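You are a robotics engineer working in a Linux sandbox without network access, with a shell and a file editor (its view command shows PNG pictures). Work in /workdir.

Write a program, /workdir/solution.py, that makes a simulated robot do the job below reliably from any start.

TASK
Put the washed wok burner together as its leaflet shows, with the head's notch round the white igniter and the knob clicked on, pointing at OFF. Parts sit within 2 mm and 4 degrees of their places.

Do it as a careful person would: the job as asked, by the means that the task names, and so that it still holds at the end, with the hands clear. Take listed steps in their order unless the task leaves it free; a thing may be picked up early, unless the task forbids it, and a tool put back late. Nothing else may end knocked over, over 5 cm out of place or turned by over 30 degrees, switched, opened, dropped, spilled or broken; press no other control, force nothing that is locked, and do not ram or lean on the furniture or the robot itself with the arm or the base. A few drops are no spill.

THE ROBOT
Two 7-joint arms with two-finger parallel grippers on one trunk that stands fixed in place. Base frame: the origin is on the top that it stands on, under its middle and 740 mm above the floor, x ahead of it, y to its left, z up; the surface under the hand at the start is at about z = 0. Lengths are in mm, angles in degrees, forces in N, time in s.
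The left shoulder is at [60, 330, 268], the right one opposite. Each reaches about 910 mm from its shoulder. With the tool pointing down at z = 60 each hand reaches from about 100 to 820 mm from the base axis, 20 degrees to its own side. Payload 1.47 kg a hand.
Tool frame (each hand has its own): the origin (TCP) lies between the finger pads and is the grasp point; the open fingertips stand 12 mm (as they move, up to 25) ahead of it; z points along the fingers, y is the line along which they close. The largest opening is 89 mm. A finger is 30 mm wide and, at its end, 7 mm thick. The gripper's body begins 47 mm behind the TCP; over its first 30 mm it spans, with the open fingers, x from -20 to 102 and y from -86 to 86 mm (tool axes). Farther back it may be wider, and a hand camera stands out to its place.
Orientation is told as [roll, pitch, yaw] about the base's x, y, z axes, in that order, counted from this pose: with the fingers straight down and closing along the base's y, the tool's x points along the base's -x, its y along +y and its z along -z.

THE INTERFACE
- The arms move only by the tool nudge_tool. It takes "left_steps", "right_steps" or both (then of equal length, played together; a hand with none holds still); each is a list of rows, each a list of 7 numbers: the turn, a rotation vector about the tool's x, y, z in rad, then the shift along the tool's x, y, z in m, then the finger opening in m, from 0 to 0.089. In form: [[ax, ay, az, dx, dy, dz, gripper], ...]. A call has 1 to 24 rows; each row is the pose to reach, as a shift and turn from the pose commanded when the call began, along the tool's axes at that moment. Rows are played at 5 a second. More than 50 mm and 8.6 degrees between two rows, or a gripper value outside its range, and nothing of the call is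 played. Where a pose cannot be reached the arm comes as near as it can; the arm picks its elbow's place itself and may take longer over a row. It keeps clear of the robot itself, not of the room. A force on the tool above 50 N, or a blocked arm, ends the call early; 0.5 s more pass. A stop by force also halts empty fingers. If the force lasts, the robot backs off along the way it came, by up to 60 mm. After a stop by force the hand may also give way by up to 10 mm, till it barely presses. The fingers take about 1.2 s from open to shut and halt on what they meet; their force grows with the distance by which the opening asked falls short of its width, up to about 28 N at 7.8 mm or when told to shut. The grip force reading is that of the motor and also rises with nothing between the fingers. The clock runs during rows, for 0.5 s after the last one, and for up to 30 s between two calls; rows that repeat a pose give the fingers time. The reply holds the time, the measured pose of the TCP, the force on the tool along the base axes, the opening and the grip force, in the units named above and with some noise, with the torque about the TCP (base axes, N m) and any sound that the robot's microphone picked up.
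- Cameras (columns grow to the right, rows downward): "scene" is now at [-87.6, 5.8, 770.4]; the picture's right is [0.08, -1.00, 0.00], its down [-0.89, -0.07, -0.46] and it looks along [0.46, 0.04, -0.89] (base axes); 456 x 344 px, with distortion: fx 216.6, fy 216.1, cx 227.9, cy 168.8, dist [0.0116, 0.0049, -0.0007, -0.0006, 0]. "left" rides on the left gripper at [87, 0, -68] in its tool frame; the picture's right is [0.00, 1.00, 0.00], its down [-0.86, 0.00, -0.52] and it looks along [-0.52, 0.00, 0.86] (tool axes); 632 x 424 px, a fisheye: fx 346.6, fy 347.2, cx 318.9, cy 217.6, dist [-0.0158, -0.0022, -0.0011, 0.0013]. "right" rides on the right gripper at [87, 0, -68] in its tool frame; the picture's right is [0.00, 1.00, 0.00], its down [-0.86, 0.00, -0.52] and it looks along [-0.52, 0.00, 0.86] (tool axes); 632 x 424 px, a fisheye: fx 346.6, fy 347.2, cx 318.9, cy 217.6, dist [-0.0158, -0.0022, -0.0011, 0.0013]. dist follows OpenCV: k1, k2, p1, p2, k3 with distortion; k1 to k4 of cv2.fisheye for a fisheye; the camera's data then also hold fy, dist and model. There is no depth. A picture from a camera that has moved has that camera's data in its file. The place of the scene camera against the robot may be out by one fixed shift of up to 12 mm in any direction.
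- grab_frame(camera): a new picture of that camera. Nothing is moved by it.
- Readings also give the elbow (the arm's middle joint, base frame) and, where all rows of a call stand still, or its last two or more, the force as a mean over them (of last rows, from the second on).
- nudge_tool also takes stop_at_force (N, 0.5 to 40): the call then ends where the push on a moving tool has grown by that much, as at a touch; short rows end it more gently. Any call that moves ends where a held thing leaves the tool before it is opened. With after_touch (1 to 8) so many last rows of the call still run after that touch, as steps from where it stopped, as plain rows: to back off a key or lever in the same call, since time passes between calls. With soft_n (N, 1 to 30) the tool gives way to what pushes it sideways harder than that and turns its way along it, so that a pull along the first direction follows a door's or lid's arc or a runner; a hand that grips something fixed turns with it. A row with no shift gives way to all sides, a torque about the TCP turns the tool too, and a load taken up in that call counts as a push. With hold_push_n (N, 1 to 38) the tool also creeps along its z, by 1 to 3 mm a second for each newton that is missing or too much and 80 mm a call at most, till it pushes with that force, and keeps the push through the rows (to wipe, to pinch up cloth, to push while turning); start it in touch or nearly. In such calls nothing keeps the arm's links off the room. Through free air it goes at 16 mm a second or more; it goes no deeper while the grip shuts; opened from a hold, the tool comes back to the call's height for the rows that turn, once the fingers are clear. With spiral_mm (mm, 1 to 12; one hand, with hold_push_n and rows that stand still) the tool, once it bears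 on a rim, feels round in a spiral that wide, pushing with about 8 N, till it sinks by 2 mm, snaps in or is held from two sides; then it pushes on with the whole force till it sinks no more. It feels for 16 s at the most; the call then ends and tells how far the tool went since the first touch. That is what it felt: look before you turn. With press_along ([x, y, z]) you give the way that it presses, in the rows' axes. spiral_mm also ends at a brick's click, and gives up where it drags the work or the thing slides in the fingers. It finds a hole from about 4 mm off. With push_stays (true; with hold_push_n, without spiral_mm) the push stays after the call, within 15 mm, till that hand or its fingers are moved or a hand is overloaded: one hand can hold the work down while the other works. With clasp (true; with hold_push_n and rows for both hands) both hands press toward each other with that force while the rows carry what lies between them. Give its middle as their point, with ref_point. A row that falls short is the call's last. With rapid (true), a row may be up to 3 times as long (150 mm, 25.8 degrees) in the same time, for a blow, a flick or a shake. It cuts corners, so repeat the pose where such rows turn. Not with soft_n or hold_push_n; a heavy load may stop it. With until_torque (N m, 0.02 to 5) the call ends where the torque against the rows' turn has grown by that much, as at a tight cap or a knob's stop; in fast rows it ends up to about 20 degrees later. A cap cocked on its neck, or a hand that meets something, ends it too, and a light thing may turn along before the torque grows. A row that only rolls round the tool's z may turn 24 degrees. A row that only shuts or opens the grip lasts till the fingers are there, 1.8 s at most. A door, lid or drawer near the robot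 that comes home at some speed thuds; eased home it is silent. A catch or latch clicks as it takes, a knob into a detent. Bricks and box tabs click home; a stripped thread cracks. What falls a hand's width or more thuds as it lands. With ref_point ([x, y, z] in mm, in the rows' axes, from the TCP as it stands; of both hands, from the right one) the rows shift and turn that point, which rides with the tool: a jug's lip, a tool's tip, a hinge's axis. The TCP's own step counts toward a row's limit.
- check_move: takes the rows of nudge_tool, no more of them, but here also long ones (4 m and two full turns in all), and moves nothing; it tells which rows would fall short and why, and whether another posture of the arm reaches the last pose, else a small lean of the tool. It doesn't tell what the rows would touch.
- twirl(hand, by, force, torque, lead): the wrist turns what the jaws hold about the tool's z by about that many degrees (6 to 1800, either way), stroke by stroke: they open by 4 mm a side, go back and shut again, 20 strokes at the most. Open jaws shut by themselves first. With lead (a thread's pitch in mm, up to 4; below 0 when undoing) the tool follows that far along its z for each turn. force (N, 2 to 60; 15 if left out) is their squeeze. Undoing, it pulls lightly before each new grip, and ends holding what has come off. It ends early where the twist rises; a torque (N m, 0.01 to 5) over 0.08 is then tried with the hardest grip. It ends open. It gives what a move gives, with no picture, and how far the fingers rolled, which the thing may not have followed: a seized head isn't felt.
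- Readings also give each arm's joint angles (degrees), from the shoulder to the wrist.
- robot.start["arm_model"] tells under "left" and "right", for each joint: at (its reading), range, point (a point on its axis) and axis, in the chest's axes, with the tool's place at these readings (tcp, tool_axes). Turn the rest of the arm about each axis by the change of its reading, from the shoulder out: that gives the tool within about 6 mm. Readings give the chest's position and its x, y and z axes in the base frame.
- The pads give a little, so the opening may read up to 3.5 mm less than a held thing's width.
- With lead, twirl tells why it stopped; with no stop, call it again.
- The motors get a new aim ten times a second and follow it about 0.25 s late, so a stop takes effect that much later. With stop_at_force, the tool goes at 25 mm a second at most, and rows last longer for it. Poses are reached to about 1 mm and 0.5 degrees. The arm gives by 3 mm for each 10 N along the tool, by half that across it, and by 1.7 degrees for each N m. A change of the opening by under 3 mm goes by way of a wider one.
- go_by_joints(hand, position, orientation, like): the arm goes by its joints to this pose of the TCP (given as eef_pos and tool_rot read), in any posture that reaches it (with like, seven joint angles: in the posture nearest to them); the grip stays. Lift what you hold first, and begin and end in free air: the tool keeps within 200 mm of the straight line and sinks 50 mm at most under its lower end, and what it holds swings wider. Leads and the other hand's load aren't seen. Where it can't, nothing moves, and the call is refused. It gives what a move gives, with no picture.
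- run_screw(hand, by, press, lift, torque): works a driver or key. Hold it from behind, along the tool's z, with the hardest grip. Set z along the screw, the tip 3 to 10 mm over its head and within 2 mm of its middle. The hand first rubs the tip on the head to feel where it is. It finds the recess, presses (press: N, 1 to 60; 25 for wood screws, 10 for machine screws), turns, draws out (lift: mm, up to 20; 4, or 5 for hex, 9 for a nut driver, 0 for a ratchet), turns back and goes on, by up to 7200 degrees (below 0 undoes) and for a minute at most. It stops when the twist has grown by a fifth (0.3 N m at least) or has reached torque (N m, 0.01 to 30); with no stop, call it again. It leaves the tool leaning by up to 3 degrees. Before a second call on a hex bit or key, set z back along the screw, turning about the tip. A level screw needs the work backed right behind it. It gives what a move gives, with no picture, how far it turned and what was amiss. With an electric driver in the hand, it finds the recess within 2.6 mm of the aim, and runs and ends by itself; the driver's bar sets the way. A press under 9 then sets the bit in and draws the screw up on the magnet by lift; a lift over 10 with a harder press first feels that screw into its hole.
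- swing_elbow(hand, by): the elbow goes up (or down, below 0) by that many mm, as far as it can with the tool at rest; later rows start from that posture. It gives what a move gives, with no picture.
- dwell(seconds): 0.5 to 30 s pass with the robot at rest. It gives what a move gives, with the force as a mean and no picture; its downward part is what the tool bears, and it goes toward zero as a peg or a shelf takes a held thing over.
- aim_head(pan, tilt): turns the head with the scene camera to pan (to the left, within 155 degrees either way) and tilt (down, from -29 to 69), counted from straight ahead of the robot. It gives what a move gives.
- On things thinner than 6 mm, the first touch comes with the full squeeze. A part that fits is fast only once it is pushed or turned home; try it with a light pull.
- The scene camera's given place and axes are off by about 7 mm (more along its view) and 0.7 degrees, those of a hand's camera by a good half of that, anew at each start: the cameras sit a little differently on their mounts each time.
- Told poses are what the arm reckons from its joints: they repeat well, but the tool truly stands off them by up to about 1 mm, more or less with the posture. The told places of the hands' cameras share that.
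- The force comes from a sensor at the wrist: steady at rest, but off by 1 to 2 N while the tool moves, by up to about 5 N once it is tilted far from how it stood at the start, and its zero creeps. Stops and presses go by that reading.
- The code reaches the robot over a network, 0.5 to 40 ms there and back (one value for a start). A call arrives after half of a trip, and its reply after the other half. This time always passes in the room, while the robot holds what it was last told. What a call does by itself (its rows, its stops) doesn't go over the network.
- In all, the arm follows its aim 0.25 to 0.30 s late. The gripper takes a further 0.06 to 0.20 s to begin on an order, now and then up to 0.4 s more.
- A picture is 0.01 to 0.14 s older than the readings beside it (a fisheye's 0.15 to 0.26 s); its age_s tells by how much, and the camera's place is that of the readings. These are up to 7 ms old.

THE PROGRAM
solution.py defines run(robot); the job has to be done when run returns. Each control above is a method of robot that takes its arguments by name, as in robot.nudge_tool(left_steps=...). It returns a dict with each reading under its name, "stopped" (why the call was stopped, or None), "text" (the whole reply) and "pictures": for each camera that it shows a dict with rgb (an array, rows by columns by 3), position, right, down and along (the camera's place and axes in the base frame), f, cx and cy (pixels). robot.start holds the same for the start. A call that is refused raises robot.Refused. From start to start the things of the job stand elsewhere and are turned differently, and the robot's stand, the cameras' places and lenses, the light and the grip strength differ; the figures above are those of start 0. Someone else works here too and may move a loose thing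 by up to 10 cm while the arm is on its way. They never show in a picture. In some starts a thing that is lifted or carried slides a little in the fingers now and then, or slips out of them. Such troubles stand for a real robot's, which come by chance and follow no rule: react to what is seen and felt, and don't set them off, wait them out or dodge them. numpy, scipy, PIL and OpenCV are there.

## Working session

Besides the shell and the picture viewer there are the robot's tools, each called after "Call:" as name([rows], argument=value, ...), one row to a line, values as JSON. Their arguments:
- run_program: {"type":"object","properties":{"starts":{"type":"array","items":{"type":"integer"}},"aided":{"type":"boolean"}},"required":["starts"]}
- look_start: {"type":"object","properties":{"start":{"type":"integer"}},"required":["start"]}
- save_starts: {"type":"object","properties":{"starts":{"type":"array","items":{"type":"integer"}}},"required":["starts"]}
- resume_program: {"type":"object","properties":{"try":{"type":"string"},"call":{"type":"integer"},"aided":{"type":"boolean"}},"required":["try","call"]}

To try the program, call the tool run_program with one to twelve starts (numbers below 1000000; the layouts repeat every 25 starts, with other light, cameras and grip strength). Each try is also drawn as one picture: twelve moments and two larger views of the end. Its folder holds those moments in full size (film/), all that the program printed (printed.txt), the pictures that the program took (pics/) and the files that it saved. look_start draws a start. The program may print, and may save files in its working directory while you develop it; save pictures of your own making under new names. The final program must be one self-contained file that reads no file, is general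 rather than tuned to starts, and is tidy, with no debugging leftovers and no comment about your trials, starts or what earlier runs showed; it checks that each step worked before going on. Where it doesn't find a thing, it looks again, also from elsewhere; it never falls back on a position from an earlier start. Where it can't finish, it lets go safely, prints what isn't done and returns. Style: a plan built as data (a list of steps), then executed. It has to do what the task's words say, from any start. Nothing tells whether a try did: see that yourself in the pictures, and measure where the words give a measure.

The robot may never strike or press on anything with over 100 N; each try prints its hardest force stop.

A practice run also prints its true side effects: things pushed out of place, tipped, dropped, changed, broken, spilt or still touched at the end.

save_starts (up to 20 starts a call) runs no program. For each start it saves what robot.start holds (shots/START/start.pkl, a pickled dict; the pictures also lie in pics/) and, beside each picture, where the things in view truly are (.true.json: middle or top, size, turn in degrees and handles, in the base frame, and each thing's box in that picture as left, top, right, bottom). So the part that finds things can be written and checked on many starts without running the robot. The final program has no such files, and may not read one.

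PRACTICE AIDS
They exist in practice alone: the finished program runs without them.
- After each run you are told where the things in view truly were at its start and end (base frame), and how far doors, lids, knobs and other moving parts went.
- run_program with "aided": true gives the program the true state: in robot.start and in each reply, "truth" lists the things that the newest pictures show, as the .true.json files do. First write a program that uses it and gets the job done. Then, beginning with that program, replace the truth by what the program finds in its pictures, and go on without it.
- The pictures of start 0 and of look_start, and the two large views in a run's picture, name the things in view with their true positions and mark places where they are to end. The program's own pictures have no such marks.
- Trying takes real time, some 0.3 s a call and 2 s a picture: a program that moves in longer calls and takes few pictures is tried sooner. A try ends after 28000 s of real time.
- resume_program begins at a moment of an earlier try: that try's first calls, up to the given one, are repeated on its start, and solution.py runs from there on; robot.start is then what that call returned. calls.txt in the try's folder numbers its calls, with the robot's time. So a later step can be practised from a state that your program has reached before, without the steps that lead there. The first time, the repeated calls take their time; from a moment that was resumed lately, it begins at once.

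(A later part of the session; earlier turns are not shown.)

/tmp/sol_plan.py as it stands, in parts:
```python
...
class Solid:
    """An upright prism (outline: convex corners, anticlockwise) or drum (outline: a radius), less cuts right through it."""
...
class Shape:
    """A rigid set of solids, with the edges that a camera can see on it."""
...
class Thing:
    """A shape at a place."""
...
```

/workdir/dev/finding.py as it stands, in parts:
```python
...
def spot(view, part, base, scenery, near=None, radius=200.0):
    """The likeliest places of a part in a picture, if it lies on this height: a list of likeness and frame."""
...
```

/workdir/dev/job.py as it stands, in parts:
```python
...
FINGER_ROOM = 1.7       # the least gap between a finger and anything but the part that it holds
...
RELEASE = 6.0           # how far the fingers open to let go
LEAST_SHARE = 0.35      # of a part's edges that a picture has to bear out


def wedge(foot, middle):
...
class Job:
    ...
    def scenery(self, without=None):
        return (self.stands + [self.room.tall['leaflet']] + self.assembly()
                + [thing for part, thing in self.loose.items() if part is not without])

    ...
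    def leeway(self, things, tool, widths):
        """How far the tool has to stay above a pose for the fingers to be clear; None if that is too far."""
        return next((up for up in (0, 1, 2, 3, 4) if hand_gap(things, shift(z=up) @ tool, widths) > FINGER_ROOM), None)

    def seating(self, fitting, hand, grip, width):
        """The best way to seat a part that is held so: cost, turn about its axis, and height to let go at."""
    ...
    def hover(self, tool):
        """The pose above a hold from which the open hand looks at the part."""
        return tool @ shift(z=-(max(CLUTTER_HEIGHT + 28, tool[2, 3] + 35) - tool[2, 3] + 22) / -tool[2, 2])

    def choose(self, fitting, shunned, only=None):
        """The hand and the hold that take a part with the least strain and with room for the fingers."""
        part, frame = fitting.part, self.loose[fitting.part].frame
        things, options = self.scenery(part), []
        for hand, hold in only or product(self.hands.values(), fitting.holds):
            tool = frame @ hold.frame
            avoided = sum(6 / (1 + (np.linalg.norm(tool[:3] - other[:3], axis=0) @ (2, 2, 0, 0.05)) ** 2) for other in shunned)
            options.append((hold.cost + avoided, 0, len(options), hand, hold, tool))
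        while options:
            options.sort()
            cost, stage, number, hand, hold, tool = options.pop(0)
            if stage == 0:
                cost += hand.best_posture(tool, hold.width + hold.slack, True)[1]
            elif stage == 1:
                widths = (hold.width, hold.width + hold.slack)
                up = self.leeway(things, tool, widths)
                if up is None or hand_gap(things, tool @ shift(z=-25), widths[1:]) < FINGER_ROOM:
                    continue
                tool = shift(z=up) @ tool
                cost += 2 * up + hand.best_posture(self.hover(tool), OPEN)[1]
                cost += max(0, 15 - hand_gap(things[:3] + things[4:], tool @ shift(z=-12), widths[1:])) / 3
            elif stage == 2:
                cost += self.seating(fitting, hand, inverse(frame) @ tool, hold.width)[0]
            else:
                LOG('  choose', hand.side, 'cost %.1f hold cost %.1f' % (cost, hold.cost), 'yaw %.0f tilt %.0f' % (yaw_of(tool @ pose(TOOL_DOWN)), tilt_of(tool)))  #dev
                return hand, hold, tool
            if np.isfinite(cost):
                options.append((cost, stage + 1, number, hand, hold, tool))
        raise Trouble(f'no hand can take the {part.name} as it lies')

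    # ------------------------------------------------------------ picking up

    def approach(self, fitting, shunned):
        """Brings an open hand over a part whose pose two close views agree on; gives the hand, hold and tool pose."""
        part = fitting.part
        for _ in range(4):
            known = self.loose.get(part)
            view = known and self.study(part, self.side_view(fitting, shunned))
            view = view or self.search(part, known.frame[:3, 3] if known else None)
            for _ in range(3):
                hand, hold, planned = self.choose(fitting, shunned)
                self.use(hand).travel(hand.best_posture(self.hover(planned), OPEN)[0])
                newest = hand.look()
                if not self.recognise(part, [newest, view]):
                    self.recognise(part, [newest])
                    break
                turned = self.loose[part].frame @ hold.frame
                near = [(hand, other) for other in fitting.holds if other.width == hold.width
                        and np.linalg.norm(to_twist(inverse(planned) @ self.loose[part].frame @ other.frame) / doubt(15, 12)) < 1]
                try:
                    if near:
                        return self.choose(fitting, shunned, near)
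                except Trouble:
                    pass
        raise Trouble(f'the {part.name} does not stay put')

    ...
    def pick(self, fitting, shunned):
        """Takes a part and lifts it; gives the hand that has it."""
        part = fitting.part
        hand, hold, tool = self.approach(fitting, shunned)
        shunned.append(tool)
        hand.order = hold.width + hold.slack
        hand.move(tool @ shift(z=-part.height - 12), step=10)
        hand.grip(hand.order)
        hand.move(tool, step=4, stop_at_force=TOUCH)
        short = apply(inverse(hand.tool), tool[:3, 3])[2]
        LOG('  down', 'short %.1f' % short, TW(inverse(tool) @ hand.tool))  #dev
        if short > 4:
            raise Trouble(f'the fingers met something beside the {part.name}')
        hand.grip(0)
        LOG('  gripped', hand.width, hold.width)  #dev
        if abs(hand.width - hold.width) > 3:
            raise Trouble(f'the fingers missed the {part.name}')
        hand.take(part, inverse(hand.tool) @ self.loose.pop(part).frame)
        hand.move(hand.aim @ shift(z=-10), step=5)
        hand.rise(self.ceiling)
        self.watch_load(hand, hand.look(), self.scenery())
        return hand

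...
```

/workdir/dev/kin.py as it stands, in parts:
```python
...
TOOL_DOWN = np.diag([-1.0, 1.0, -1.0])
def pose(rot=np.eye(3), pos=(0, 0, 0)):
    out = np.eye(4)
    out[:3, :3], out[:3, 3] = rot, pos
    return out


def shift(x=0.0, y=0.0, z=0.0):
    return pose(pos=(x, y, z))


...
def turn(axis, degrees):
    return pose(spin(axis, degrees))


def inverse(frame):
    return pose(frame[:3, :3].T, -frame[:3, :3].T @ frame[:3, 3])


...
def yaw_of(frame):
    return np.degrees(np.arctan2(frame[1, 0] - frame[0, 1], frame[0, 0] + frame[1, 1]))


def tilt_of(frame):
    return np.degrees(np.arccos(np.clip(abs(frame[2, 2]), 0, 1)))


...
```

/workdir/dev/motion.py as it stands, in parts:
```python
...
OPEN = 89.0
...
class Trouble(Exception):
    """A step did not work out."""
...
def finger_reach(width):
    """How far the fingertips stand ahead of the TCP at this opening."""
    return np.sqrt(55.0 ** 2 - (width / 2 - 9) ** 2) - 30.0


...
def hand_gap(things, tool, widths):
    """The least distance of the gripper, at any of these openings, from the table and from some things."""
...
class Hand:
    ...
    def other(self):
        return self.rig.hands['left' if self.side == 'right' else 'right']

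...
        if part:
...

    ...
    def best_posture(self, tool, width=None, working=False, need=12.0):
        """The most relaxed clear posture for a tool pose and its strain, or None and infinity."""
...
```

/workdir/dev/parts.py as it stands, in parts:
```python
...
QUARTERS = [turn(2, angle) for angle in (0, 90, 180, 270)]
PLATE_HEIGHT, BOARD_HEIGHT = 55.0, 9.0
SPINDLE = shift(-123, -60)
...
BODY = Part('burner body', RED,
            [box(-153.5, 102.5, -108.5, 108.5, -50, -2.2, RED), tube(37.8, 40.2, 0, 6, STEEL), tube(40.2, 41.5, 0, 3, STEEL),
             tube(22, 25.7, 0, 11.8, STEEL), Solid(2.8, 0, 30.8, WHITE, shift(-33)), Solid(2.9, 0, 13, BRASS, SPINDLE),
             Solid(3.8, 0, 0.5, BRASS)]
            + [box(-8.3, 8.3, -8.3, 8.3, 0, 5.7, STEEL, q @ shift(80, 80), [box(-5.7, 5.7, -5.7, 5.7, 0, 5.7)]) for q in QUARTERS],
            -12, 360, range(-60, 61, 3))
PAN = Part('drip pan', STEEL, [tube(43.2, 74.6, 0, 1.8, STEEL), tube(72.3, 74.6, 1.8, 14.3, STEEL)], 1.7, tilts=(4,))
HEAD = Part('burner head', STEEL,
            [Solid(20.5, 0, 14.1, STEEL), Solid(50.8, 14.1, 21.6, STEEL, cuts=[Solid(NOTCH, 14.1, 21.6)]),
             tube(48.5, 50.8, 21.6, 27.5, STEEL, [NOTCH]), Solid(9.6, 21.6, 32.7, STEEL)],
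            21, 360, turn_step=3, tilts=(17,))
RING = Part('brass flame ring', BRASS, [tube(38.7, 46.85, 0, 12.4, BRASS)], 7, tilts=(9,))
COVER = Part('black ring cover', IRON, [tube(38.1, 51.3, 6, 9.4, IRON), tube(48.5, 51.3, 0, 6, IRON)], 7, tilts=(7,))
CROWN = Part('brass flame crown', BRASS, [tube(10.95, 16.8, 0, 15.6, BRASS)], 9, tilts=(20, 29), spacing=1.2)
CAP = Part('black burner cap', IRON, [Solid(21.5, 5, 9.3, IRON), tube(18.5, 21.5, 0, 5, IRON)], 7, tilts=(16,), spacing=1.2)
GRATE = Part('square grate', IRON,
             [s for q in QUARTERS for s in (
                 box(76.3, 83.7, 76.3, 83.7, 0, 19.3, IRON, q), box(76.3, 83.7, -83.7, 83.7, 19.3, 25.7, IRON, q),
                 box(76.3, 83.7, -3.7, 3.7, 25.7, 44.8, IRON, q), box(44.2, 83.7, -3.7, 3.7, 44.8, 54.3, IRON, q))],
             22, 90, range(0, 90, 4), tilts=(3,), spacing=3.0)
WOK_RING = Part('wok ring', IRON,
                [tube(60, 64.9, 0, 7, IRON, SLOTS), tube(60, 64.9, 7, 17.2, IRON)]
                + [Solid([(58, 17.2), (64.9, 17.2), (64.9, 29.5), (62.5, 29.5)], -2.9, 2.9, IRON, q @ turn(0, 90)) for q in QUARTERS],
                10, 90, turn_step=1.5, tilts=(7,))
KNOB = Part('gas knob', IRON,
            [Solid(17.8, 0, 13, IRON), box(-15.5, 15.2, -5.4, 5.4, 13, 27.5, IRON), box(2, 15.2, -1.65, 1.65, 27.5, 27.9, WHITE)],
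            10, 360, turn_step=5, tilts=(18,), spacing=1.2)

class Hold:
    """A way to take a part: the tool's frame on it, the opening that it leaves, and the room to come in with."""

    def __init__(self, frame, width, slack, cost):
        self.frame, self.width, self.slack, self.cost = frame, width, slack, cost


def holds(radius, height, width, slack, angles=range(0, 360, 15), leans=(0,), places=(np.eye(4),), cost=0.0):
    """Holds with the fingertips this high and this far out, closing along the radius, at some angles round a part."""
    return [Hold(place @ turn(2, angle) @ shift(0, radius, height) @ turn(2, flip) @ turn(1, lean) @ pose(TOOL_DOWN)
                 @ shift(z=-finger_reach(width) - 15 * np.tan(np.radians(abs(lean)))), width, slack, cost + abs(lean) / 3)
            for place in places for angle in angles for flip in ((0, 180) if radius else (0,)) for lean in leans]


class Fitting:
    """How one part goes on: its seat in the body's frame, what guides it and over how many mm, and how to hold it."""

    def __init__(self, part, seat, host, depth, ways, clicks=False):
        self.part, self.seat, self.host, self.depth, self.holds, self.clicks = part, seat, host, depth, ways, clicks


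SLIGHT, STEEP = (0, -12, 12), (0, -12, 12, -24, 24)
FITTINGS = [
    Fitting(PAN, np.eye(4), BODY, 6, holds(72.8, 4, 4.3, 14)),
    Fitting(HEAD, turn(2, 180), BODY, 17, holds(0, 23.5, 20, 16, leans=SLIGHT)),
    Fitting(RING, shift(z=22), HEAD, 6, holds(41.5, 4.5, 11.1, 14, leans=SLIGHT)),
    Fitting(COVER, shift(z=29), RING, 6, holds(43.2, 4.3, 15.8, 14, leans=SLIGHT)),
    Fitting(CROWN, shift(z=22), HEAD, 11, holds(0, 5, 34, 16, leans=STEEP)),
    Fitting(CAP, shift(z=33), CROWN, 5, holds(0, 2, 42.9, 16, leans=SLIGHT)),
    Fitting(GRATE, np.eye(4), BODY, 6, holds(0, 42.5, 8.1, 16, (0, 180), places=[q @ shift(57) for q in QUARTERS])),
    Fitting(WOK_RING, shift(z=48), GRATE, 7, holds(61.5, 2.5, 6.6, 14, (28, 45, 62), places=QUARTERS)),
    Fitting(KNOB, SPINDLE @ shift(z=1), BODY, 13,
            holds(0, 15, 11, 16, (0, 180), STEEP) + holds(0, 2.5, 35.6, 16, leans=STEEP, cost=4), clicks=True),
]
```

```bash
        thing, share = follow([view], hand.part, Thing(hand.part.shape, hand.tool @ hand.held), scenery)
        LOG('  held', round(share, 2), 'change', TW(inverse(hand.tool @ hand.held) @ thing.frame), ERR(hand.part, thing))  #dev
        if share > 0.25:
            hand.take(hand.part, inverse(hand.tool) @ thing.frame)
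        return share

    # ------------------------------------------------------------ putting on

    def watch_burner(self, view, scenery):
        """The body's frame as a view shows it; also notes how the parts on it have shifted."""
        things = self.assembly()
        shares = fit([view], [(things, doubt((1.5, 1.5, 0.7), (0.15, 0.15, 0.4)))], scenery)[1]
        body = things[0].frame
        if self.fitted:
            fit([view], [([thing], part.doubt((0.5, 0.5, 0.01), 0.01, 0.5)) for part, thing in zip(self.fitted, things[1:])],
                scenery + things[:1], FINE[2:])
            self.fitted = {part: inverse(body) @ thing.frame for part, thing in zip(self.fitted, things[1:])}
        LOG('  burner', np.array([s[0] for s in shares.values()]).round(2), TW(inverse(self.body) @ body), [f[:2, 3].round(1).tolist() for f in self.fitted.values()])  #dev
        return body

    def goal(self, fitting):
        """Where a part belongs in the body's frame: on the body's axis, as far as the play of its guide allows."""
        if fitting.host is BODY:
            return fitting.seat
        host = self.fitted[fitting.host]
        play = np.linalg.norm(host[:2, 3])
        pulled = shift(*host[:2, 3] * max(0, 1 - 0.5 / (play + 1e-6)))
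        return pulled @ fitting.seat @ turn(2, wrap(yaw_of(host), 90) if fitting.host is GRATE else 0)

    def misfit(self, fitting, frame):
        """How a part at this frame in the body's is out: sideways, upward, by tilt and by turn."""
        off = inverse(self.goal(fitting)) @ frame
        period = fitting.part.period
        return np.array([np.hypot(*off[:2, 3]), off[2, 3], tilt_of(off), abs(wrap(yaw_of(off), period)) if period else 0])

    def sight(self, hand):
        """Looks at the held part and the burner together; gives the body's frame."""
        view = hand.look()
        self.watch_load(hand, view, self.scenery())
        return self.watch_burner(view, [Thing(hand.part.shape, hand.tool @ hand.held)])

    def put_on(self, fitting, hand):
        """Carries a part over its seat and lowers it in by eye and by touch; tells whether it went home."""
        part = fitting.part
        _, angle, drop = self.seating(fitting, hand, inverse(hand.held), hand.width)
        if angle is None:
            raise Trouble(f'the {part.name} cannot go on as it is held')

        def tool_at(body, height, aside=(0, 0)):
            return body @ shift(*aside, height) @ self.goal(fitting) @ turn(2, angle) @ inverse(hand.held)
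        above = self.ceiling - (self.body @ fitting.seat)[2, 3]
        hand.travel(hand.best_posture(tool_at(self.body, above), hand.width)[0])
        hand.check_load()
        body = self.body
        for aside in ((0, 0), (0, 0), (1, 0), (-0.5, 0.9), (-0.5, -0.9)):
            hand.move(tool_at(body, fitting.depth + 14), step=5, stop_at_force=2 * TOUCH)
            body = self.sight(hand)
            hand.move(tool_at(body, fitting.depth + 3, aside), step=5, stop_at_force=2 * TOUCH)
            LOG('  entry', TW(inverse(hand.aim) @ hand.tool))  #dev
            drop = self.leeway(self.assembly(body), tool_at(body, 0), (hand.width, hand.width + RELEASE))
            drop = 4 if drop is None else drop
            touched = hand.move(tool_at(body, drop or -2, aside), step=2, stop_at_force=TOUCH)
            felt = self.misfit(fitting, inverse(body) @ hand.tool @ hand.held)
            body = self.sight(hand)
            seen = self.misfit(fitting, inverse(body) @ hand.tool @ hand.held)
            LOG('  lowered', 'drop', drop, bool(touched), 'felt', felt, 'seen', seen, hand.reading('ft_force'))  #dev
            if (seen < (2.2, max(drop + 1.2, 2.6), 3, 3)).all():
                return True
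            hand.move(shift(z=fitting.depth + 3) @ hand.aim, step=5)
        hand.move(tool_at(body, fitting.depth + 3), step=5, stop_at_force=2 * TOUCH)
        hand.move(tool_at(body, drop), step=2, stop_at_force=TOUCH)
        return False

    def click_on(self, hand):
        """Presses a held part home and tries it with a light pull."""
        raise Lost('not yet')  #dev

    def let_go(self, hand):
        """Opens the fingers a little, draws back and notes where a part was left."""
        if hand.part:
            self.loose[hand.part] = Thing(hand.part.shape, hand.tool @ hand.held)
        hand.take(None)
        if hand.order == 0:
            hand.grip(hand.width + RELEASE)
        if hand.tool[2, 3] < self.ceiling + 20:
            hand.move(hand.aim @ shift(z=-20), step=5)
        hand.rise(max(CLUTTER_HEIGHT + 18, self.ceiling * (distance(hand.tool, self.body) < 260)))
        if hand.order < OPEN:
            hand.grip(OPEN)

    def check(self, fitting, hand):
        """Tells whether a part that was let go sits in its place, looking from a second side if need be."""
        part, views = fitting.part, [hand.look()]
        left = self.loose[part].frame
        thing = Thing(part.shape, shift(z=(self.body @ fitting.seat)[2, 3] - left[2, 3]) @ left)
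        self.loose[part] = thing
        for yaw in (80, -80, None):
            body = self.watch_burner(views[-1], [thing])
            views[-1].frame = self.body @ inverse(body) @ views[-1].frame
            found, share = follow(views, part, thing, self.scenery(part))
            out = self.misfit(fitting, inverse(self.body) @ found.frame)
            LOG('  check', len(views), round(share, 2), out, ERR(part, found))  #dev
            if share > LEAST_SHARE and (abs(out) < (1.9, 1.8, 2.5, 3)).all():
                self.loose.pop(part)
                self.fitted[part] = self.goal(fitting) @ shift(*apply(inverse(self.body @ self.goal(fitting)), found.frame[:3, 3])[:2]) @ turn(2, yaw_of(inverse(self.body @ self.goal(fitting)) @ found.frame))
                self.update_room()
                return True
            if yaw is not None:
                first = yaw_of(views[0].frame @ inverse(CAMERA) @ pose(TOOL_DOWN))
                views.append(self.look_at(thing.frame[:3, 3], first + yaw, 35, 170 + part.radius / 2))
        self.loose[part] = found if share > LEAST_SHARE else thing
        return False

    def set_down(self, hand):
        """After a mishap: lowers whatever the hand still holds till it rests, and clears the hand."""
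        if hand.part and hand.has_load():
            hand.move(shift(z=-(hand.tool @ hand.held)[2, 3]) @ hand.aim, step=10, stop_at_force=TOUCH)
        self.let_go(hand)

    def fit_part(self, fitting):
        """Picks a part up, puts it on and checks it, as often as it takes."""
        shunned = []
        for _ in range(8):
            try:
                LOG('==', fitting.part.name, self.rig.calls, self.rig.reply['time_s'])  #dev
                hand = self.pick(fitting, shunned)
                if self.put_on(fitting, hand) and fitting.clicks:
                    self.click_on(hand)
                self.let_go(hand)
                if self.check(fitting, hand):
                    return
            except Lost:
                raise
            except Trouble as trouble:
                print(f'{fitting.part.name}: {trouble}')
                self.clear_hands()
        raise Trouble(f'the {fitting.part.name} does not go on')

    def clear_hands(self):
        for hand in self.hands.values():
            if not hand.parked:
                self.set_down(hand)

    def withdraw(self):
        for hand in self.hands.values():
            hand.park()


PLAN = [('find the burner', Job.find_body),
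        ('calibrate the left camera', Job.calibrate_camera, 'left'),
        ('calibrate the right camera', Job.calibrate_camera, 'right'),
        ('find the parts', Job.survey),
        *[(f'put on the {fitting.part.name}', Job.fit_part, fitting) for fitting in FITTINGS],
        ('take the hands away', Job.withdraw)]


def run(robot):
    job = Job(robot)
    DEV(job)  #dev
    for number, (title, action, *arguments) in enumerate(PLAN):
        try:
            action(job, *arguments)
            print('done:', title)
        except Trouble as trouble:
            print(f'Stopped, as {trouble}. Not done:', '; '.join(step[0] for step in PLAN[number:]))
            with suppress(Trouble):
                job.clear_hands()
                job.withdraw()
            return
E
python3 - <<'E'
def sub(f,a,b,n=1):
    s=open(f).read(); assert a in s,(f,a); open(f,'w').write(s.replace(a,b,n))
sub('dev/kin.py','''import numpy as np
import cv2
from scipy import ndimage
''','''from contextlib import suppress
from itertools import product

import cv2
import numpy as np
from scipy import ndimage
from scipy.optimize import least_squares
''')
sub('dev/motion.py','''    """A step did not work out."""
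''','''    """A step did not work out."""


class Lost(Trouble):
    """A part is nowhere to be seen."""
''')
sub('dev/motion.py','''        self.load = np.zeros((0, 4))    # balls round what it holds
''','''        self.take(None)
''')
sub('dev/motion.py','''    def bearing(self, point):''','''    def take(self, part, frame=None):
        """Notes what the hand holds: the part, its frame in the tool's, and balls round its underside."""
        self.part, self.held, self.load = part, frame, np.zeros((0, 4))
        if part:
            rim = spin(2, np.arange(0, 360, 30))[:, :, 0] * part.radius
            self.load, self.grasp = np.c_[apply(frame, rim + UP * 2), np.full(len(rim), 2)], self.width

    def has_load(self):
        return self.width > max(self.grasp - 6, self.grasp / 2)

    def check_load(self):
        if self.part and not self.has_load():
            raise Trouble('it slipped out of the fingers')

    def bearing(self, point):''')
sub('dev/motion.py','''        if distance(self.aim, self.tool) > 12:
            self.aim = self.tool
''','''        if distance(self.aim, self.tool) > 12:
            self.aim = self.tool
        self.check_load()
''')
sub('dev/motion.py','''                if stopped:
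                    raise Trouble(f'the {self.side} arm stopped''','''                self.check_load()
                if stopped:
                    raise Trouble(f'the {self.side} arm stopped''')
E
cat > dev/devtools.py <<'E'
import pickle as _pickle, time as _time
np.set_printoptions(precision=2, suppress=True, linewidth=200)
_T = {}
_J = []
_NAMES = {'drip pan': 'drip pan', 'burner head': 'burner head', 'brass flame ring': 'large brass flame ring', 'black ring cover': 'black ring cover',
          'brass flame crown': 'small brass flame crown', 'black burner cap': 'small black burner cap', 'square grate': 'square iron grate',
          'wok ring': 'iron wok ring', 'gas knob': 'gas knob'}
def LOG(*a):
    print('[%d p%d]' % (_J[0].rig.calls if _J else 0, _T.get('n', 0)), *[round(float(x), 2) if isinstance(x, (float, np.floating)) else x for x in a], flush=True)
def TW(frame):
    return to_twist(frame) * (1, 1, 1, 57.3, 57.3, 57.3)
def ERR(part, thing):
    f = thing.frame; t = _T.get(_NAMES[part.name])
    s = 'at %s t%.1f y%.1f' % (f[:3, 3].round(1), tilt_of(f), yaw_of(f))
    if not t: return s
    c = apply(f, UP * t['size'][2] / 2) - t['centre']
    y = wrap(yaw_of(f) - t['yaw'] - {'burner head': -90, 'gas knob': 90}.get(part.name, 0), part.period) if part.period else 0
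    return s + ' | ERR %s yaw %.1f true tilt %d' % (c.round(1), y, t['tilt'])
def DEV(job):
    _J[:] = [job]; robot = job.rig.robot
    def look(self):
        self.rig.call('dwell', seconds=0.5)
        r = robot.grab_frame(camera=self.side); self.rig.calls += 1
        for t in r.get('truth') or []:
            if 'size' in t: _T[t['name']] = t
        r['reply'] = {k: v for k, v in self.rig.reply.items() if k != 'pictures'}
        r['state'] = dict(mount=self.mount, body=job.body, fitted={p.name: f for p, f in job.fitted.items()}, loose={p.name: t.frame for p, t in job.loose.items()},
                          part=self.part and self.part.name, held=self.held, call=self.rig.calls, mounts={s: h.mount for s, h in job.hands.items()},
                          wall=job.room.left_wall, leaflet=job.room.tall['leaflet'].frame)
        _T['n'] = _T.get('n', 0) + 1
        _pickle.dump(r, open('p%03d.pkl' % _T['n'], 'wb'))
        view = View(r['pictures'][self.side], self.mount)
        view.hand = [Thing(hand_shape(self.width), self.tool)]
        return view
    Hand.look = look
    def call(self, control, **arguments):
        self.calls += 1
        try: self.reply = getattr(robot, control)(**arguments)
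        except robot.Refused as e:
            LOG('REFUSED', control, str(e)[:150], np.round(arguments.get('like', 0))); raise
        if self.reply['stopped'] and 'as much as was asked' not in self.reply['stopped']: LOG('STOPPED', control, self.reply['stopped'][:200])
        extra = {k: v for k, v in self.reply.items() if not k.startswith(('left', 'right', 'chest', 'head', 'text', 'truth', 'time', 'stopped', 'pictures'))}
        if extra: LOG('EXTRA', extra)
        return self.reply['stopped']
    Rig.call = call
E
cat > dev/build.py <<'E'
"""python3 dev/build.py [dev] [extra modules]: joins the modules into solution.py"""
import sys,re
dev='dev' in sys.argv[1:]
mods='kin solids vision motion parts finding job'.split()+(['devtools'] if dev else [])+[a for a in sys.argv[1:] if a!='dev' and not a.endswith('.py')]
out=[]
for m in mods:
    s=open('/workdir/dev/%s.py'%m).read()
    s=re.sub(r'^from (kin|solids|vision|motion|parts|finding|job|devtools) import \*\n','',s,flags=re.M)
    if not dev: s=re.sub(r'^.*#dev\n','',s,flags=re.M)
    out.append(s.strip('\n'))
target=([a for a in sys.argv[1:] if a.endswith('.py')]+['/workdir/solution.py'])[0]
open(target,'w').write('\n\n\n'.join(out)+'\n')
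E
cat > dev/t_plan.py <<'E'
"""offline: the planner on the true layouts"""
import sys,os,json,pickle,time
os.system('python3 /workdir/dev/build.py dev /tmp/sol_plan.py'); sys.path.insert(0,'/tmp')
import sol_plan as S
from sol_plan import *
S.LOG=lambda *a:None
class Fake:
    Refused=RuntimeError
    def __init__(s,i):
        s.start=pickle.load(open(f'/workdir/shots/{i}/start.pkl','rb')); s.T={}
        for c in ('scene','left','right'):
            for t in json.load(open(f'/workdir/shots/{i}/pics/000_{c}.true.json'))['things']: s.T[t['name']]=t
def setup(i):
    r=Fake(i); job=Job(r); T=r.T; b=T['wok burner body']
    job.body=shift(*b['centre'][:2],55)@turn(2,b['yaw']+90)@shift(18); job.update_room()
    job.room.left_wall=b['centre'][1]+590; job.room.tall['leaflet']=wedge(T['wok burner leaflet']['centre'][0]-99,b['centre'][1])
    for f in FITTINGS:
        p=f.part; t=T.get(S._NAMES[p.name])
        if t is None: continue
        fr=shift(*t['centre'][:2],t['centre'][2]-t['size'][2]/2)@turn(2,t['yaw']+{HEAD:-90,KNOB:90}.get(p,0))
        if t['tilt']>1:
            bd=T.get('grate board' if t['centre'][1]>b['centre'][1] else 'burner board')
            d=np.subtract(t['centre'][:2],bd['centre'][:2]) if bd else np.array([-1,0.]); k=np.argmax(abs(d)/(172,160)); ax=np.zeros(3); ax[1-k]=np.sign(d[k])*(1 if k==0 else -1)
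            R=Rotation.from_rotvec(ax*np.radians(t['tilt'])).as_matrix(); fr=shift(*t['centre'])@pose(R)@shift(z=-t['size'][2]/2)@pose(fr[:3,:3])
        job.loose[p]=Thing(p.shape,fr)
    return job
if __name__=='__main__':
  for i in map(int,sys.argv[1:]):
    job=setup(i); out=[]
    for f in FITTINGS:
        p=f.part
        if p not in job.loose: out.append(p.name+' unknown'); job.fitted[p]=f.seat; continue
        t=time.time()
        try:
            hand,hold,tool=job.choose(f,[]); q,s=hand.best_posture(tool,hold.width+hold.slack,True); c,a,d=job.seating(f,hand,inverse(job.loose[p].frame)@tool,hold.width)
            own='right' if job.loose[p].frame[1,3]<0 else 'left'
            out.append('%s:%s%s c%.0f s%.1f seat%.1f d%d %.1fs'%(p.name.split()[-1],hand.side[0],'' if hand.side==own else '(FAR)',hold.cost,s,c,d,time.time()-t))
        except Trouble as e: out.append('%s NONE %.1fs'%(p.name,time.time()-t))
        job.loose.pop(p); job.fitted[p]=f.seat; job.update_room()
    print(i,' | '.join(out),flush=True)
E
python3 dev/t_plan.py 0 1 2 3 4 5 6 7 8 9 10 11 12 13 14 15 16 17 18 19
```

```text
0 pan:r c0 s0.0 seat0.0 d0 0.5s | head:r c0 s2.8 seat0.1 d0 0.3s | ring:l c0 s0.0 seat5.0 d3 6.5s | cover:r(FAR) c0 s0.4 seat4.4 d3 8.0s | crown:l c4 s0.3 seat0.4 d0 1.0s | cap:r(FAR) c0 s0.0 seat1.4 d0 4.3s | grate:l c0 s0.1 seat0.6 d0 0.1s | ring:r c0 s0.0 seat0.6 d0 0.5s | knob:l(FAR) c4 s0.7 seat3.0 d0 0.4s
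1 pan:r c0 s0.0 seat0.0 d0 1.1s | head:r c0 s0.0 seat0.1 d0 0.3s | ring:l c0 s0.0 seat4.9 d3 15.0s | cover:r(FAR) c4 s3.1 seat4.4 d3 2.3s | crown:l c0 s0.0 seat0.4 d0 1.0s | cap:r(FAR) c0 s0.0 seat1.4 d0 3.7s | grate:l c0 s0.0 seat0.6 d0 0.1s | ring:r c0 s0.0 seat0.5 d0 0.5s | knob:l(FAR) c0 s0.0 seat0.0 d0 0.0s
2 pan:l(FAR) c0 s0.0 seat0.0 d0 1.0s | head:l(FAR) c4 s0.6 seat0.1 d0 0.3s | ring:r(FAR) c0 s0.0 seat4.9 d3 15.8s | cover:r(FAR) c0 s0.1 seat4.4 d3 9.7s | crown:l c0 s0.0 seat0.5 d0 2.5s | cap:r(FAR) c0 s0.1 seat2.4 d0 1.6s | grate:l c0 s0.0 seat0.6 d0 0.1s | ring:r c0 s0.1 seat0.6 d0 0.5s | knob:l(FAR) c4 s2.3 seat2.2 d0 0.2s
3 pan:l(FAR) c0 s0.0 seat0.0 d0 0.9s | head:l(FAR) c0 s0.0 seat0.0 d0 0.2s | ring:l c0 s0.6 seat5.0 d3 6.1s | cover:r(FAR) c0 s0.0 seat4.4 d3 10.9s | crown:r(FAR) c0 s0.0 seat0.4 d0 2.0s | cap:l c0 s0.0 seat1.4 d0 7.0s | grate:l c0 s0.0 seat1.0 d0 0.2s | ring:r c0 s0.0 seat0.6 d0 0.5s | knob:r c4 s2.2 seat0.7 d0 0.2s
4 pan:l(FAR) c0 s0.0 seat0.0 d0 0.7s | head:l(FAR) c0 s0.0 seat0.0 d0 0.2s | ring:l c0 s0.0 seat4.9 d3 12.8s | cover:l c0 s0.7 seat4.4 d3 10.6s | crown:r(FAR) c4 s0.0 seat0.4 d0 2.3s | cap:l c0 s0.0 seat1.4 d0 3.7s | grate:l c0 s0.0 seat0.5 d0 0.1s | ring:r c0 s0.0 seat0.5 d0 0.4s | knob:l(FAR) c0 s0.1 seat0.9 d0 0.0s
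5 pan:l(FAR) c0 s0.0 seat0.0 d0 0.5s | head:l(FAR) c0 s0.6 seat0.0 d0 0.2s | ring:l c0 s0.0 seat5.0 d3 10.7s | cover:r(FAR) c0 s0.5 seat4.4 d3 7.0s | crown:l c4 s0.1 seat0.9 d0 1.5s | cap:l c0 s0.0 seat1.4 d0 6.5s | grate:l c0 s0.0 seat0.6 d0 0.2s | ring:r c0 s0.1 seat0.5 d0 0.3s | knob:l(FAR) c0 s0.0 seat0.1 d0 0.0s
6 pan:r c0 s0.0 seat0.0 d0 1.0s | head:l(FAR) c0 s0.1 seat0.3 d0 0.2s | ring:l c0 s0.4 seat5.1 d3 4.7s | cover:r(FAR) c0 s0.0 seat4.4 d3 4.3s | crown:r(FAR) c0 s0.0 seat0.4 d0 1.6s | cap:r(FAR) c0 s0.0 seat1.4 d0 3.8s | grate:l c0 s0.2 seat0.6 d0 0.1s | ring:r c0 s0.0 seat0.6 d0 0.2s | knob:l(FAR) c0 s1.0 seat1.5 d0 0.0s
7 pan:r c0 s0.0 seat0.0 d0 0.4s | head:l(FAR) c0 s0.7 seat0.1 d0 0.2s | ring:r(FAR) c4 s2.9 seat4.7 d3 1.9s | cover:r(FAR) c0 s0.1 seat4.4 d3 8.7s | crown:r(FAR) c0 s0.0 seat0.4 d0 0.7s | cap:r(FAR) c0 s0.0 seat1.4 d0 4.3s | grate:l c0 s0.0 seat0.6 d0 0.1s | ring:r c0 s0.1 seat0.5 d0 0.3s | knob:r c0 s0.0 seat1.3 d0 0.0s
8 pan:r c0 s0.0 seat0.0 d0 0.8s | head:l(FAR) c0 s1.3 seat0.0 d0 0.2s | ring:l c0 s0.6 seat4.9 d3 8.3s | cover:r(FAR) c0 s0.0 seat4.4 d3 15.2s | crown:r(FAR) c0 s0.0 seat0.4 d0 3.0s | cap:r(FAR) c0 s0.0 seat1.4 d0 6.3s | grate:l c0 s0.0 seat0.6 d0 0.1s | ring:r c0 s0.0 seat0.7 d0 0.6s | knob:r c0 s0.5 seat0.1 d0 0.0s
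9 pan:l(FAR) c0 s0.0 seat0.0 d0 0.5s | head:r c0 s0.1 seat0.2 d0 0.4s | ring:l c0 s0.5 seat4.9 d3 6.5s | cover:l c4 s1.5 seat4.6 d3 9.8s | crown:l c0 s0.0 seat0.4 d0 2.0s | cap:r(FAR) c0 s0.2 seat1.4 d0 3.4s | grate:l c0 s0.0 seat0.6 d0 0.1s | ring:r c0 s0.0 seat0.5 d0 0.7s | knob:l(FAR) c0 s1.2 seat0.9 d0 0.0s
10 pan:r c0 s0.0 seat0.0 d0 0.5s | head:l(FAR) c0 s0.0 seat0.2 d0 0.2s | ring:l c0 s0.1 seat5.0 d3 7.9s | cover:l c0 s0.0 seat4.4 d3 15.4s | crown:r(FAR) c0 s0.0 seat0.4 d0 2.0s | cap:l c0 s0.0 seat3.3 d0 3.1s | grate:l c0 s0.0 seat0.6 d0 0.1s | ring:r c0 s0.0 seat0.5 d0 0.4s | knob:r c4 s2.8 seat1.5 d0 0.3s
11 pan:l(FAR) c0 s0.0 seat0.0 d0 0.7s | head:l(FAR) c0 s0.1 seat0.1 d0 0.2s | ring:l c0 s0.0 seat5.0 d3 12.1s | cover:r(FAR) c0 s0.1 seat4.4 d3 5.5s | crown:r(FAR) c0 s1.2 seat0.4 d0 0.6s | cap:r(FAR) c0 s0.0 seat1.4 d0 6.5s | grate:l c0 s0.0 seat0.6 d0 0.2s | ring:r c0 s0.1 seat0.5 d0 0.4s | knob:l(FAR) c0 s0.0 seat0.1 d0 0.0s
12 pan:l(FAR) c0 s0.0 seat0.0 d0 0.6s | head:l(FAR) c0 s0.1 seat0.0 d0 0.2s | ring:l c0 s0.0 seat5.0 d3 7.1s | cover:r(FAR) c0 s0.0 seat4.4 d3 28.5s | crown:r(FAR) c0 s0.2 seat0.4 d0 1.0s | cap:l c0 s0.0 seat1.4 d0 1.7s | grate:l c0 s0.0 seat0.6 d0 0.1s | ring:r c0 s0.0 seat0.5 d0 0.5s | knob:l(FAR) c4 s0.3 seat0.4 d0 0.1s
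13 pan:r c0 s0.0 seat0.0 d0 0.8s | head:l(FAR) c0 s0.0 seat0.1 d0 0.1s | ring:l c0 s0.1 seat5.1 d3 7.0s | cover:r(FAR) c0 s0.1 seat4.4 d3 4.2s | crown:l c0 s0.0 seat0.4 d0 1.2s | cap:r(FAR) c0 s0.0 seat1.4 d0 4.6s | grate:l c0 s0.1 seat0.6 d0 0.1s | ring:r c0 s0.0 seat0.5 d0 0.3s | knob:l(FAR) c0 s2.6 seat0.1 d0 0.0s
14 pan:l(FAR) c0 s0.0 seat0.0 d0 0.3s | head:l(FAR) c4 s0.3 seat0.1 d0 0.3s | ring:l c4 s5.5 seat4.8 d3 0.5s | cover:r(FAR) c0 s0.1 seat4.4 d3 9.8s | brass flame crown NONE 0.2s | cap:r(FAR) c0 s0.0 seat1.4 d0 4.2s | grate:l c0 s0.0 seat0.6 d0 0.1s | ring:r c0 s0.1 seat0.5 d0 0.4s | knob:r c0 s1.5 seat0.8 d0 0.0s
15 pan:l(FAR) c0 s0.0 seat0.0 d0 0.5s | head:r c0 s0.0 seat0.0 d0 0.1s | ring:l c0 s0.2 seat5.0 d3 7.1s | cover:l c4 s1.6 seat4.4 d3 6.8s | crown:l c0 s0.0 seat0.4 d0 1.6s | cap:l c0 s0.0 seat1.4 d0 2.6s | grate:l c0 s0.0 seat0.6 d0 0.1s | ring:r c0 s0.1 seat0.6 d0 0.3s | knob:l(FAR) c4 s0.4 seat0.7 d0 0.1s
16 pan:r c0 s0.0 seat0.0 d0 0.5s | head:l(FAR) c0 s0.0 seat0.0 d0 0.1s | ring:l c0 s0.2 seat4.9 d3 7.2s | cover:l c4 s1.3 seat4.4 d3 7.8s | crown:r(FAR) c4 s0.3 seat0.3 d0 0.6s | cap:l c0 s0.0 seat1.4 d0 2.7s | grate:l c0 s0.0 seat0.5 d0 0.1s | ring:r c0 s0.0 seat0.5 d0 0.5s | knob:l(FAR) c0 s0.3 seat0.0 d0 0.0s
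17 pan:r c0 s0.0 seat0.0 d0 0.7s | head:l(FAR) c0 s0.1 seat0.0 d0 0.2s | ring:l c0 s0.0 seat5.0 d3 21.0s | cover:r(FAR) c0 s2.0 seat4.4 d3 5.4s | crown:r(FAR) c4 s0.0 seat0.4 d0 1.0s | cap:l c0 s0.0 seat1.5 d0 5.8s | grate:l c0 s0.0 seat0.6 d0 0.1s | ring:r c0 s0.0 seat0.5 d0 0.3s | knob:r c0 s2.1 seat0.1 d0 0.0s
18 pan:r c0 s0.0 seat0.0 d0 0.6s | head:r c0 s2.0 seat0.0 d0 0.2s | ring:l c0 s0.1 seat4.9 d3 7.1s | cover:r(FAR) c0 s0.0 seat4.4 d3 3.3s | crown:l c0 s0.0 seat0.4 d0 0.8s | cap:l c0 s0.0 seat1.4 d0 2.7s | grate:l c0 s0.0 seat0.6 d0 0.1s | ring:l(FAR) c0 s0.0 seat0.5 d0 0.5s | knob:l(FAR) c0 s0.0 seat0.1 d0 0.0s
19 pan:l(FAR) c0 s0.0 seat0.0 d0 0.4s | head:r c0 s0.0 seat0.1 d0 0.2s | ring:l c0 s0.3 seat4.9 d3 10.4s | cover:r(FAR) c0 s0.0 seat4.4 d3 12.7s | crown:l c0 s1.3 seat0.4 d0 1.7s | cap:l c0 s0.0 seat1.4 d0 1.3s | grate:l c0 s0.0 seat0.6 d0 0.1s | ring:r c0 s0.1 seat0.6 d0 0.4s | knob:l(FAR) c0 s0.0 seat0.0 d0 0.0s
```

```bash
cd /workdir; python3 - <<'E'
def sub(f,a,b,n=1):
    s=open(f).read(); assert a in s,(f,a); open(f,'w').write(s.replace(a,b,n))
s=open('dev/parts.py').read(); i=s.index('class Hold:')
s=s[:i]+'''class Hold:
    """A way to take a part, closing along its radius, with the fingertips' lowest corner at a spot.

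    The tool may lean in the plane of its pads, or pry across it; the part then tips to the pads as they shut.
    """

    def __init__(self, spot, width, slack, lean, pry, cost):
        side = np.copysign(1, lean)
        leaning = (shift(side * max(6, 15 - abs(lean) / 2)) @ turn(1, lean) @ pose(TOOL_DOWN)
                   @ shift(15 * side, 0, -finger_reach(width)))
        self.frame, self.grip = spot @ turn(0, pry) @ leaning, spot @ leaning   # the tool on the part, coming and shut
        self.width, self.slack, self.cost = width, slack, cost + abs(lean) / 4 + abs(pry) / 2


def holds(radius, height, width, slack, angles=range(0, 360, 15), leans=(0,), pries=(0,), places=(np.eye(4),), cost=0.0):
    """Holds this far out and this high, at some angles round a part."""
    return [Hold(place @ turn(2, angle) @ shift(0, radius, height) @ turn(2, flip), width, slack, lean, pry, cost)
            for place, angle, flip, lean, pry in product(places, angles, (0, 180) if radius else (0,), leans, pries)]


class Fitting:
    """How one part goes on: its seat in the body's frame, what guides it and over how many mm, and how to hold it."""

    def __init__(self, part, seat, host, depth, ways, clicks=False):
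        self.part, self.seat, self.host, self.depth, self.holds, self.clicks = part, seat, host, depth, ways, clicks


SLIGHT, STEEP, PRIES = (0, -12, 12, -24, 24), (0, -12, 12, -24, 24, -36, 36, -46, 46), (0, -8, 8)
FITTINGS = [
    Fitting(PAN, np.eye(4), BODY, 6, holds(72.8, 4, 4.3, 14, pries=PRIES)),
    Fitting(HEAD, turn(2, 180), BODY, 17, holds(0, 23.5, 20, 16, leans=SLIGHT)),
    Fitting(RING, shift(z=22), HEAD, 6, holds(41.5, 4.5, 11.1, 14, pries=PRIES + (-15, 15))),
    Fitting(COVER, shift(z=29), RING, 6, holds(43.2, 4.3, 15.8, 14, pries=PRIES + (-15, 15))),
    Fitting(CROWN, shift(z=22), HEAD, 11, holds(0, 4, 34, 16, leans=STEEP)),
    Fitting(CAP, shift(z=33), CROWN, 5, holds(0, 2, 42.9, 16, leans=SLIGHT)),
    Fitting(GRATE, np.eye(4), BODY, 6, holds(0, 42.5, 8.1, 16, (0, 180), places=[q @ shift(57) for q in QUARTERS])),
    Fitting(WOK_RING, shift(z=48), GRATE, 7, holds(61.5, 2.5, 6.6, 14, (28, 45, 62), pries=PRIES, places=QUARTERS)),
    Fitting(KNOB, SPINDLE @ shift(z=1), BODY, 13,
            holds(0, 15, 11, 16, (0, 180), STEEP) + holds(0, 2.5, 35.6, 16, leans=STEEP, cost=4), clicks=True),
]
'''
open('dev/parts.py','w').write(s)
s=open('dev/job.py').read(); i=s.index('    def choose(self'); j=s.index('    # ------------------------------------------------------------ picking up')
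s=s[:i]+'''    def choose(self, fitting, shunned, only=None):
        """The hand, the hold and the tool pose that take a part with the least strain and with room for the fingers.

        The costs are added in stages, each time for the option that is cheapest so far.
        """
        part, frame = fitting.part, self.loose[fitting.part].frame
        things, options, seatings = self.scenery(part), [], {}
        floor = [Thing(FLOOR, frame)] * bool(tilt_of(frame) < 1.5 and frame[2, 3] < 2 * BOARD_HEIGHT)
        for hand, hold in only or product(self.hands.values(), fitting.holds):
            tool = frame @ hold.frame
            avoided = sum(8 / (1 + (np.linalg.norm(tool[:3] - other[:3], axis=0) @ (1.5, 1.5, 0, 0.04)) ** 2) for other in shunned)
            far = (np.linalg.norm(tool[:3, 3] - hand.chain.shoulder) / 650) ** 4
            options.append((hold.cost + avoided + far, 0, len(options), hand, hold, 0))
        heapq.heapify(options)
        while options:
            cost, stage, number, hand, hold, up = heapq.heappop(options)
            tool, widths = frame @ shift(z=up) @ hold.frame, (hold.width, hold.width + hold.slack)
            if stage == 0:
                cost += hand.best_posture(tool, widths[1], True)[1]
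            elif stage == 1:
                cost += hand.best_posture(self.hover(tool), OPEN)[1]
            elif stage == 2:
                key = hand, (inverse(hold.grip)[:3, 0 if part.period else 2:].round(1) + 0.0).tobytes()
                if key not in seatings:
                    seatings[key] = self.seating(fitting, hand, hold.grip, hold.width)[0]
                cost += seatings[key] - min(seatings.values())
            elif stage == 3:
                up = self.leeway(things + floor, tool, widths)
                room = min(hand_gap(things, tool @ shift(z=-back), widths[1:]) for back in (12, 30, 60))
                cost += np.inf if up is None or room < FINGER_ROOM else 2 * up + max(0, 10 - room) / 2
            else:
                LOG('  choose', hand.side, 'cost %.1f hold cost %.1f up %d' % (cost, hold.cost, up), 'yaw %.0f tilt %.0f' % (yaw_of(tool @ pose(TOOL_DOWN)), tilt_of(tool)))  #dev
                return hand, hold, tool
            if np.isfinite(cost):
                heapq.heappush(options, (cost, stage + 1, number, hand, hold, up))
        raise Trouble(f'no hand can take the {part.name} as it lies')

'''+s[j:]
s=s.replace("cost += seatings[key] - min(seatings.values())","cost += seatings[key]")
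s=s.replace('''LEAST_SHARE = 0.35      # of a part's edges that a picture has to bear out
''','''LEAST_SHARE = 0.35      # of a part's edges that a picture has to bear out
FLOOR = Shape([Solid(150, -10, 0)])
''')
s=s.replace("hand.take(part, inverse(hand.tool) @ self.loose.pop(part).frame)","hand.take(part, inverse(hand.tool) @ self.loose.pop(part).frame @ hold.frame @ inverse(hold.grip))")
s=s.replace("                turned = self.loose[part].frame @ hold.frame\n","")
s=s.replace("(0, 1, 2, 3, 4) if","range(5) if")
open('dev/job.py','w').write(s)
sub('dev/kin.py','from contextlib','import heapq\nfrom contextlib')
sub('dev/t_plan.py','inverse(job.loose[p].frame)@tool','hold.grip')
E
python3 dev/t_plan.py 0 1 2 5 7 9 10 14 15 16
```

```text
0 pan:r c0 s0.0 seat0.0 d0 0.1s | head:r c0 s2.8 seat0.1 d0 0.5s | ring:l c0 s0.0 seat5.0 d3 0.8s | cover:r(FAR) c0 s0.4 seat4.4 d3 1.0s | crown:l c3 s0.5 seat0.9 d0 0.4s | cap:l c0 s0.0 seat1.4 d0 0.5s | grate:l c0 s0.1 seat0.6 d0 0.1s | ring:r c0 s0.0 seat0.6 d0 0.4s | knob:l(FAR) c3 s0.8 seat2.1 d0 0.1s
1 pan:r c0 s0.0 seat0.0 d0 0.1s | head:r c0 s0.0 seat0.1 d0 0.1s | ring:l c0 s0.0 seat4.9 d3 1.0s | cover:r(FAR) c4 s1.9 seat4.4 d3 1.0s | crown:l c0 s0.0 seat0.5 d0 0.3s | cap:r(FAR) c0 s0.0 seat1.4 d0 0.6s | grate:l c0 s0.0 seat0.6 d0 0.1s | ring:r c0 s0.0 seat0.5 d0 0.3s | knob:l(FAR) c0 s0.0 seat0.0 d0 0.0s
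2 pan:r c0 s0.0 seat0.0 d0 0.2s | head:l(FAR) c3 s0.9 seat0.1 d0 0.2s | ring:r(FAR) c0 s0.0 seat4.9 d3 1.4s | cover:r(FAR) c0 s0.1 seat4.4 d3 1.0s | crown:l c0 s0.0 seat0.6 d0 0.2s | cap:r(FAR) c0 s0.1 seat2.4 d0 0.6s | grate:l c0 s0.0 seat0.6 d0 0.1s | ring:r c0 s0.2 seat0.7 d0 0.3s | knob:r c7 s2.7 seat0.0 d0 0.2s
5 pan:r c0 s0.0 seat0.0 d0 0.1s | head:l(FAR) c0 s0.6 seat0.0 d0 0.1s | ring:l c0 s0.0 seat5.0 d3 0.9s | cover:r(FAR) c0 s0.5 seat4.4 d3 1.0s | crown:l c3 s0.2 seat1.1 d0 0.4s | cap:l c0 s0.0 seat1.4 d0 0.6s | grate:l c0 s0.0 seat0.6 d0 0.2s | ring:r c0 s0.2 seat0.6 d0 0.3s | knob:l(FAR) c0 s0.0 seat0.1 d0 0.0s
7 pan:r c0 s0.0 seat0.0 d0 0.2s | head:l(FAR) c0 s0.7 seat0.1 d0 0.1s | ring:r(FAR) c4 s1.4 seat4.9 d3 1.2s | cover:r(FAR) c0 s0.1 seat4.4 d3 1.0s | crown:r(FAR) c0 s0.0 seat0.5 d0 0.5s | cap:l c0 s0.0 seat1.4 d0 0.6s | grate:l c0 s0.0 seat0.6 d0 0.1s | ring:r c0 s0.1 seat0.6 d0 0.3s | knob:r c0 s0.0 seat1.3 d0 0.0s
9 pan:r c0 s0.0 seat0.0 d0 0.1s | head:r c0 s0.1 seat0.2 d0 0.2s | ring:l c0 s0.5 seat4.9 d3 0.8s | cover:l c4 s1.1 seat4.4 d3 1.0s | crown:l c0 s0.0 seat0.5 d0 0.3s | cap:r(FAR) c0 s0.2 seat1.4 d0 0.5s | grate:l c0 s0.2 seat0.6 d0 0.1s | ring:r c0 s0.0 seat0.6 d0 0.4s | knob:l(FAR) c0 s1.2 seat0.9 d0 0.0s
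10 pan:r c0 s0.0 seat0.0 d0 0.2s | head:l(FAR) c0 s0.0 seat0.2 d0 0.2s | ring:l c0 s0.1 seat5.0 d3 0.8s | cover:l c0 s0.0 seat4.4 d3 1.0s | crown:r(FAR) c0 s0.0 seat0.5 d0 0.4s | cap:l c0 s0.0 seat3.3 d0 0.5s | grate:l c0 s0.1 seat0.6 d0 0.1s | ring:r c0 s0.0 seat0.5 d0 0.3s | knob:r c3 s3.3 seat0.6 d0 0.2s
14 pan:r c0 s0.0 seat0.0 d0 0.2s | head:l(FAR) c3 s0.5 seat0.1 d0 0.3s | ring:l c4 s3.2 seat4.9 d3 0.7s | cover:r(FAR) c0 s0.1 seat4.4 d3 1.2s | crown:r(FAR) c9 s0.6 seat1.1 d0 0.7s | cap:l c0 s0.0 seat1.4 d0 0.7s | grate:l c0 s0.0 seat0.8 d0 0.1s | ring:r c0 s0.2 seat0.5 d0 0.6s | knob:r c0 s1.5 seat0.8 d0 0.0s
15 pan:r c0 s0.0 seat0.0 d0 0.2s | head:r c0 s0.0 seat0.0 d0 0.1s | ring:l c0 s0.2 seat5.0 d3 1.1s | cover:l c4 s1.1 seat4.4 d3 1.2s | crown:l c0 s0.0 seat0.5 d0 0.4s | cap:l c0 s0.0 seat1.4 d0 0.5s | grate:l c0 s0.0 seat0.6 d0 0.1s | ring:r c0 s0.2 seat0.5 d0 0.4s | knob:l(FAR) c3 s0.5 seat0.7 d0 0.1s
16 pan:r c0 s0.0 seat0.0 d0 0.2s | head:l(FAR) c0 s0.0 seat0.0 d0 0.2s | ring:l c0 s0.2 seat4.9 d3 1.1s | cover:l c4 s0.9 seat4.4 d3 1.2s | crown:r(FAR) c3 s0.4 seat0.7 d0 0.7s | cap:l c0 s0.0 seat1.4 d0 0.5s | grate:l c0 s0.0 seat0.6 d0 0.1s | ring:r c0 s0.0 seat0.5 d0 0.3s | knob:l(FAR) c0 s0.3 seat0.0 d0 0.0s
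```

```bash
cd /workdir; python3 dev/build.py dev; python3 -m pyflakes solution.py 2>/dev/null; python3 -c "import solution"
```

```text
(no output)
```

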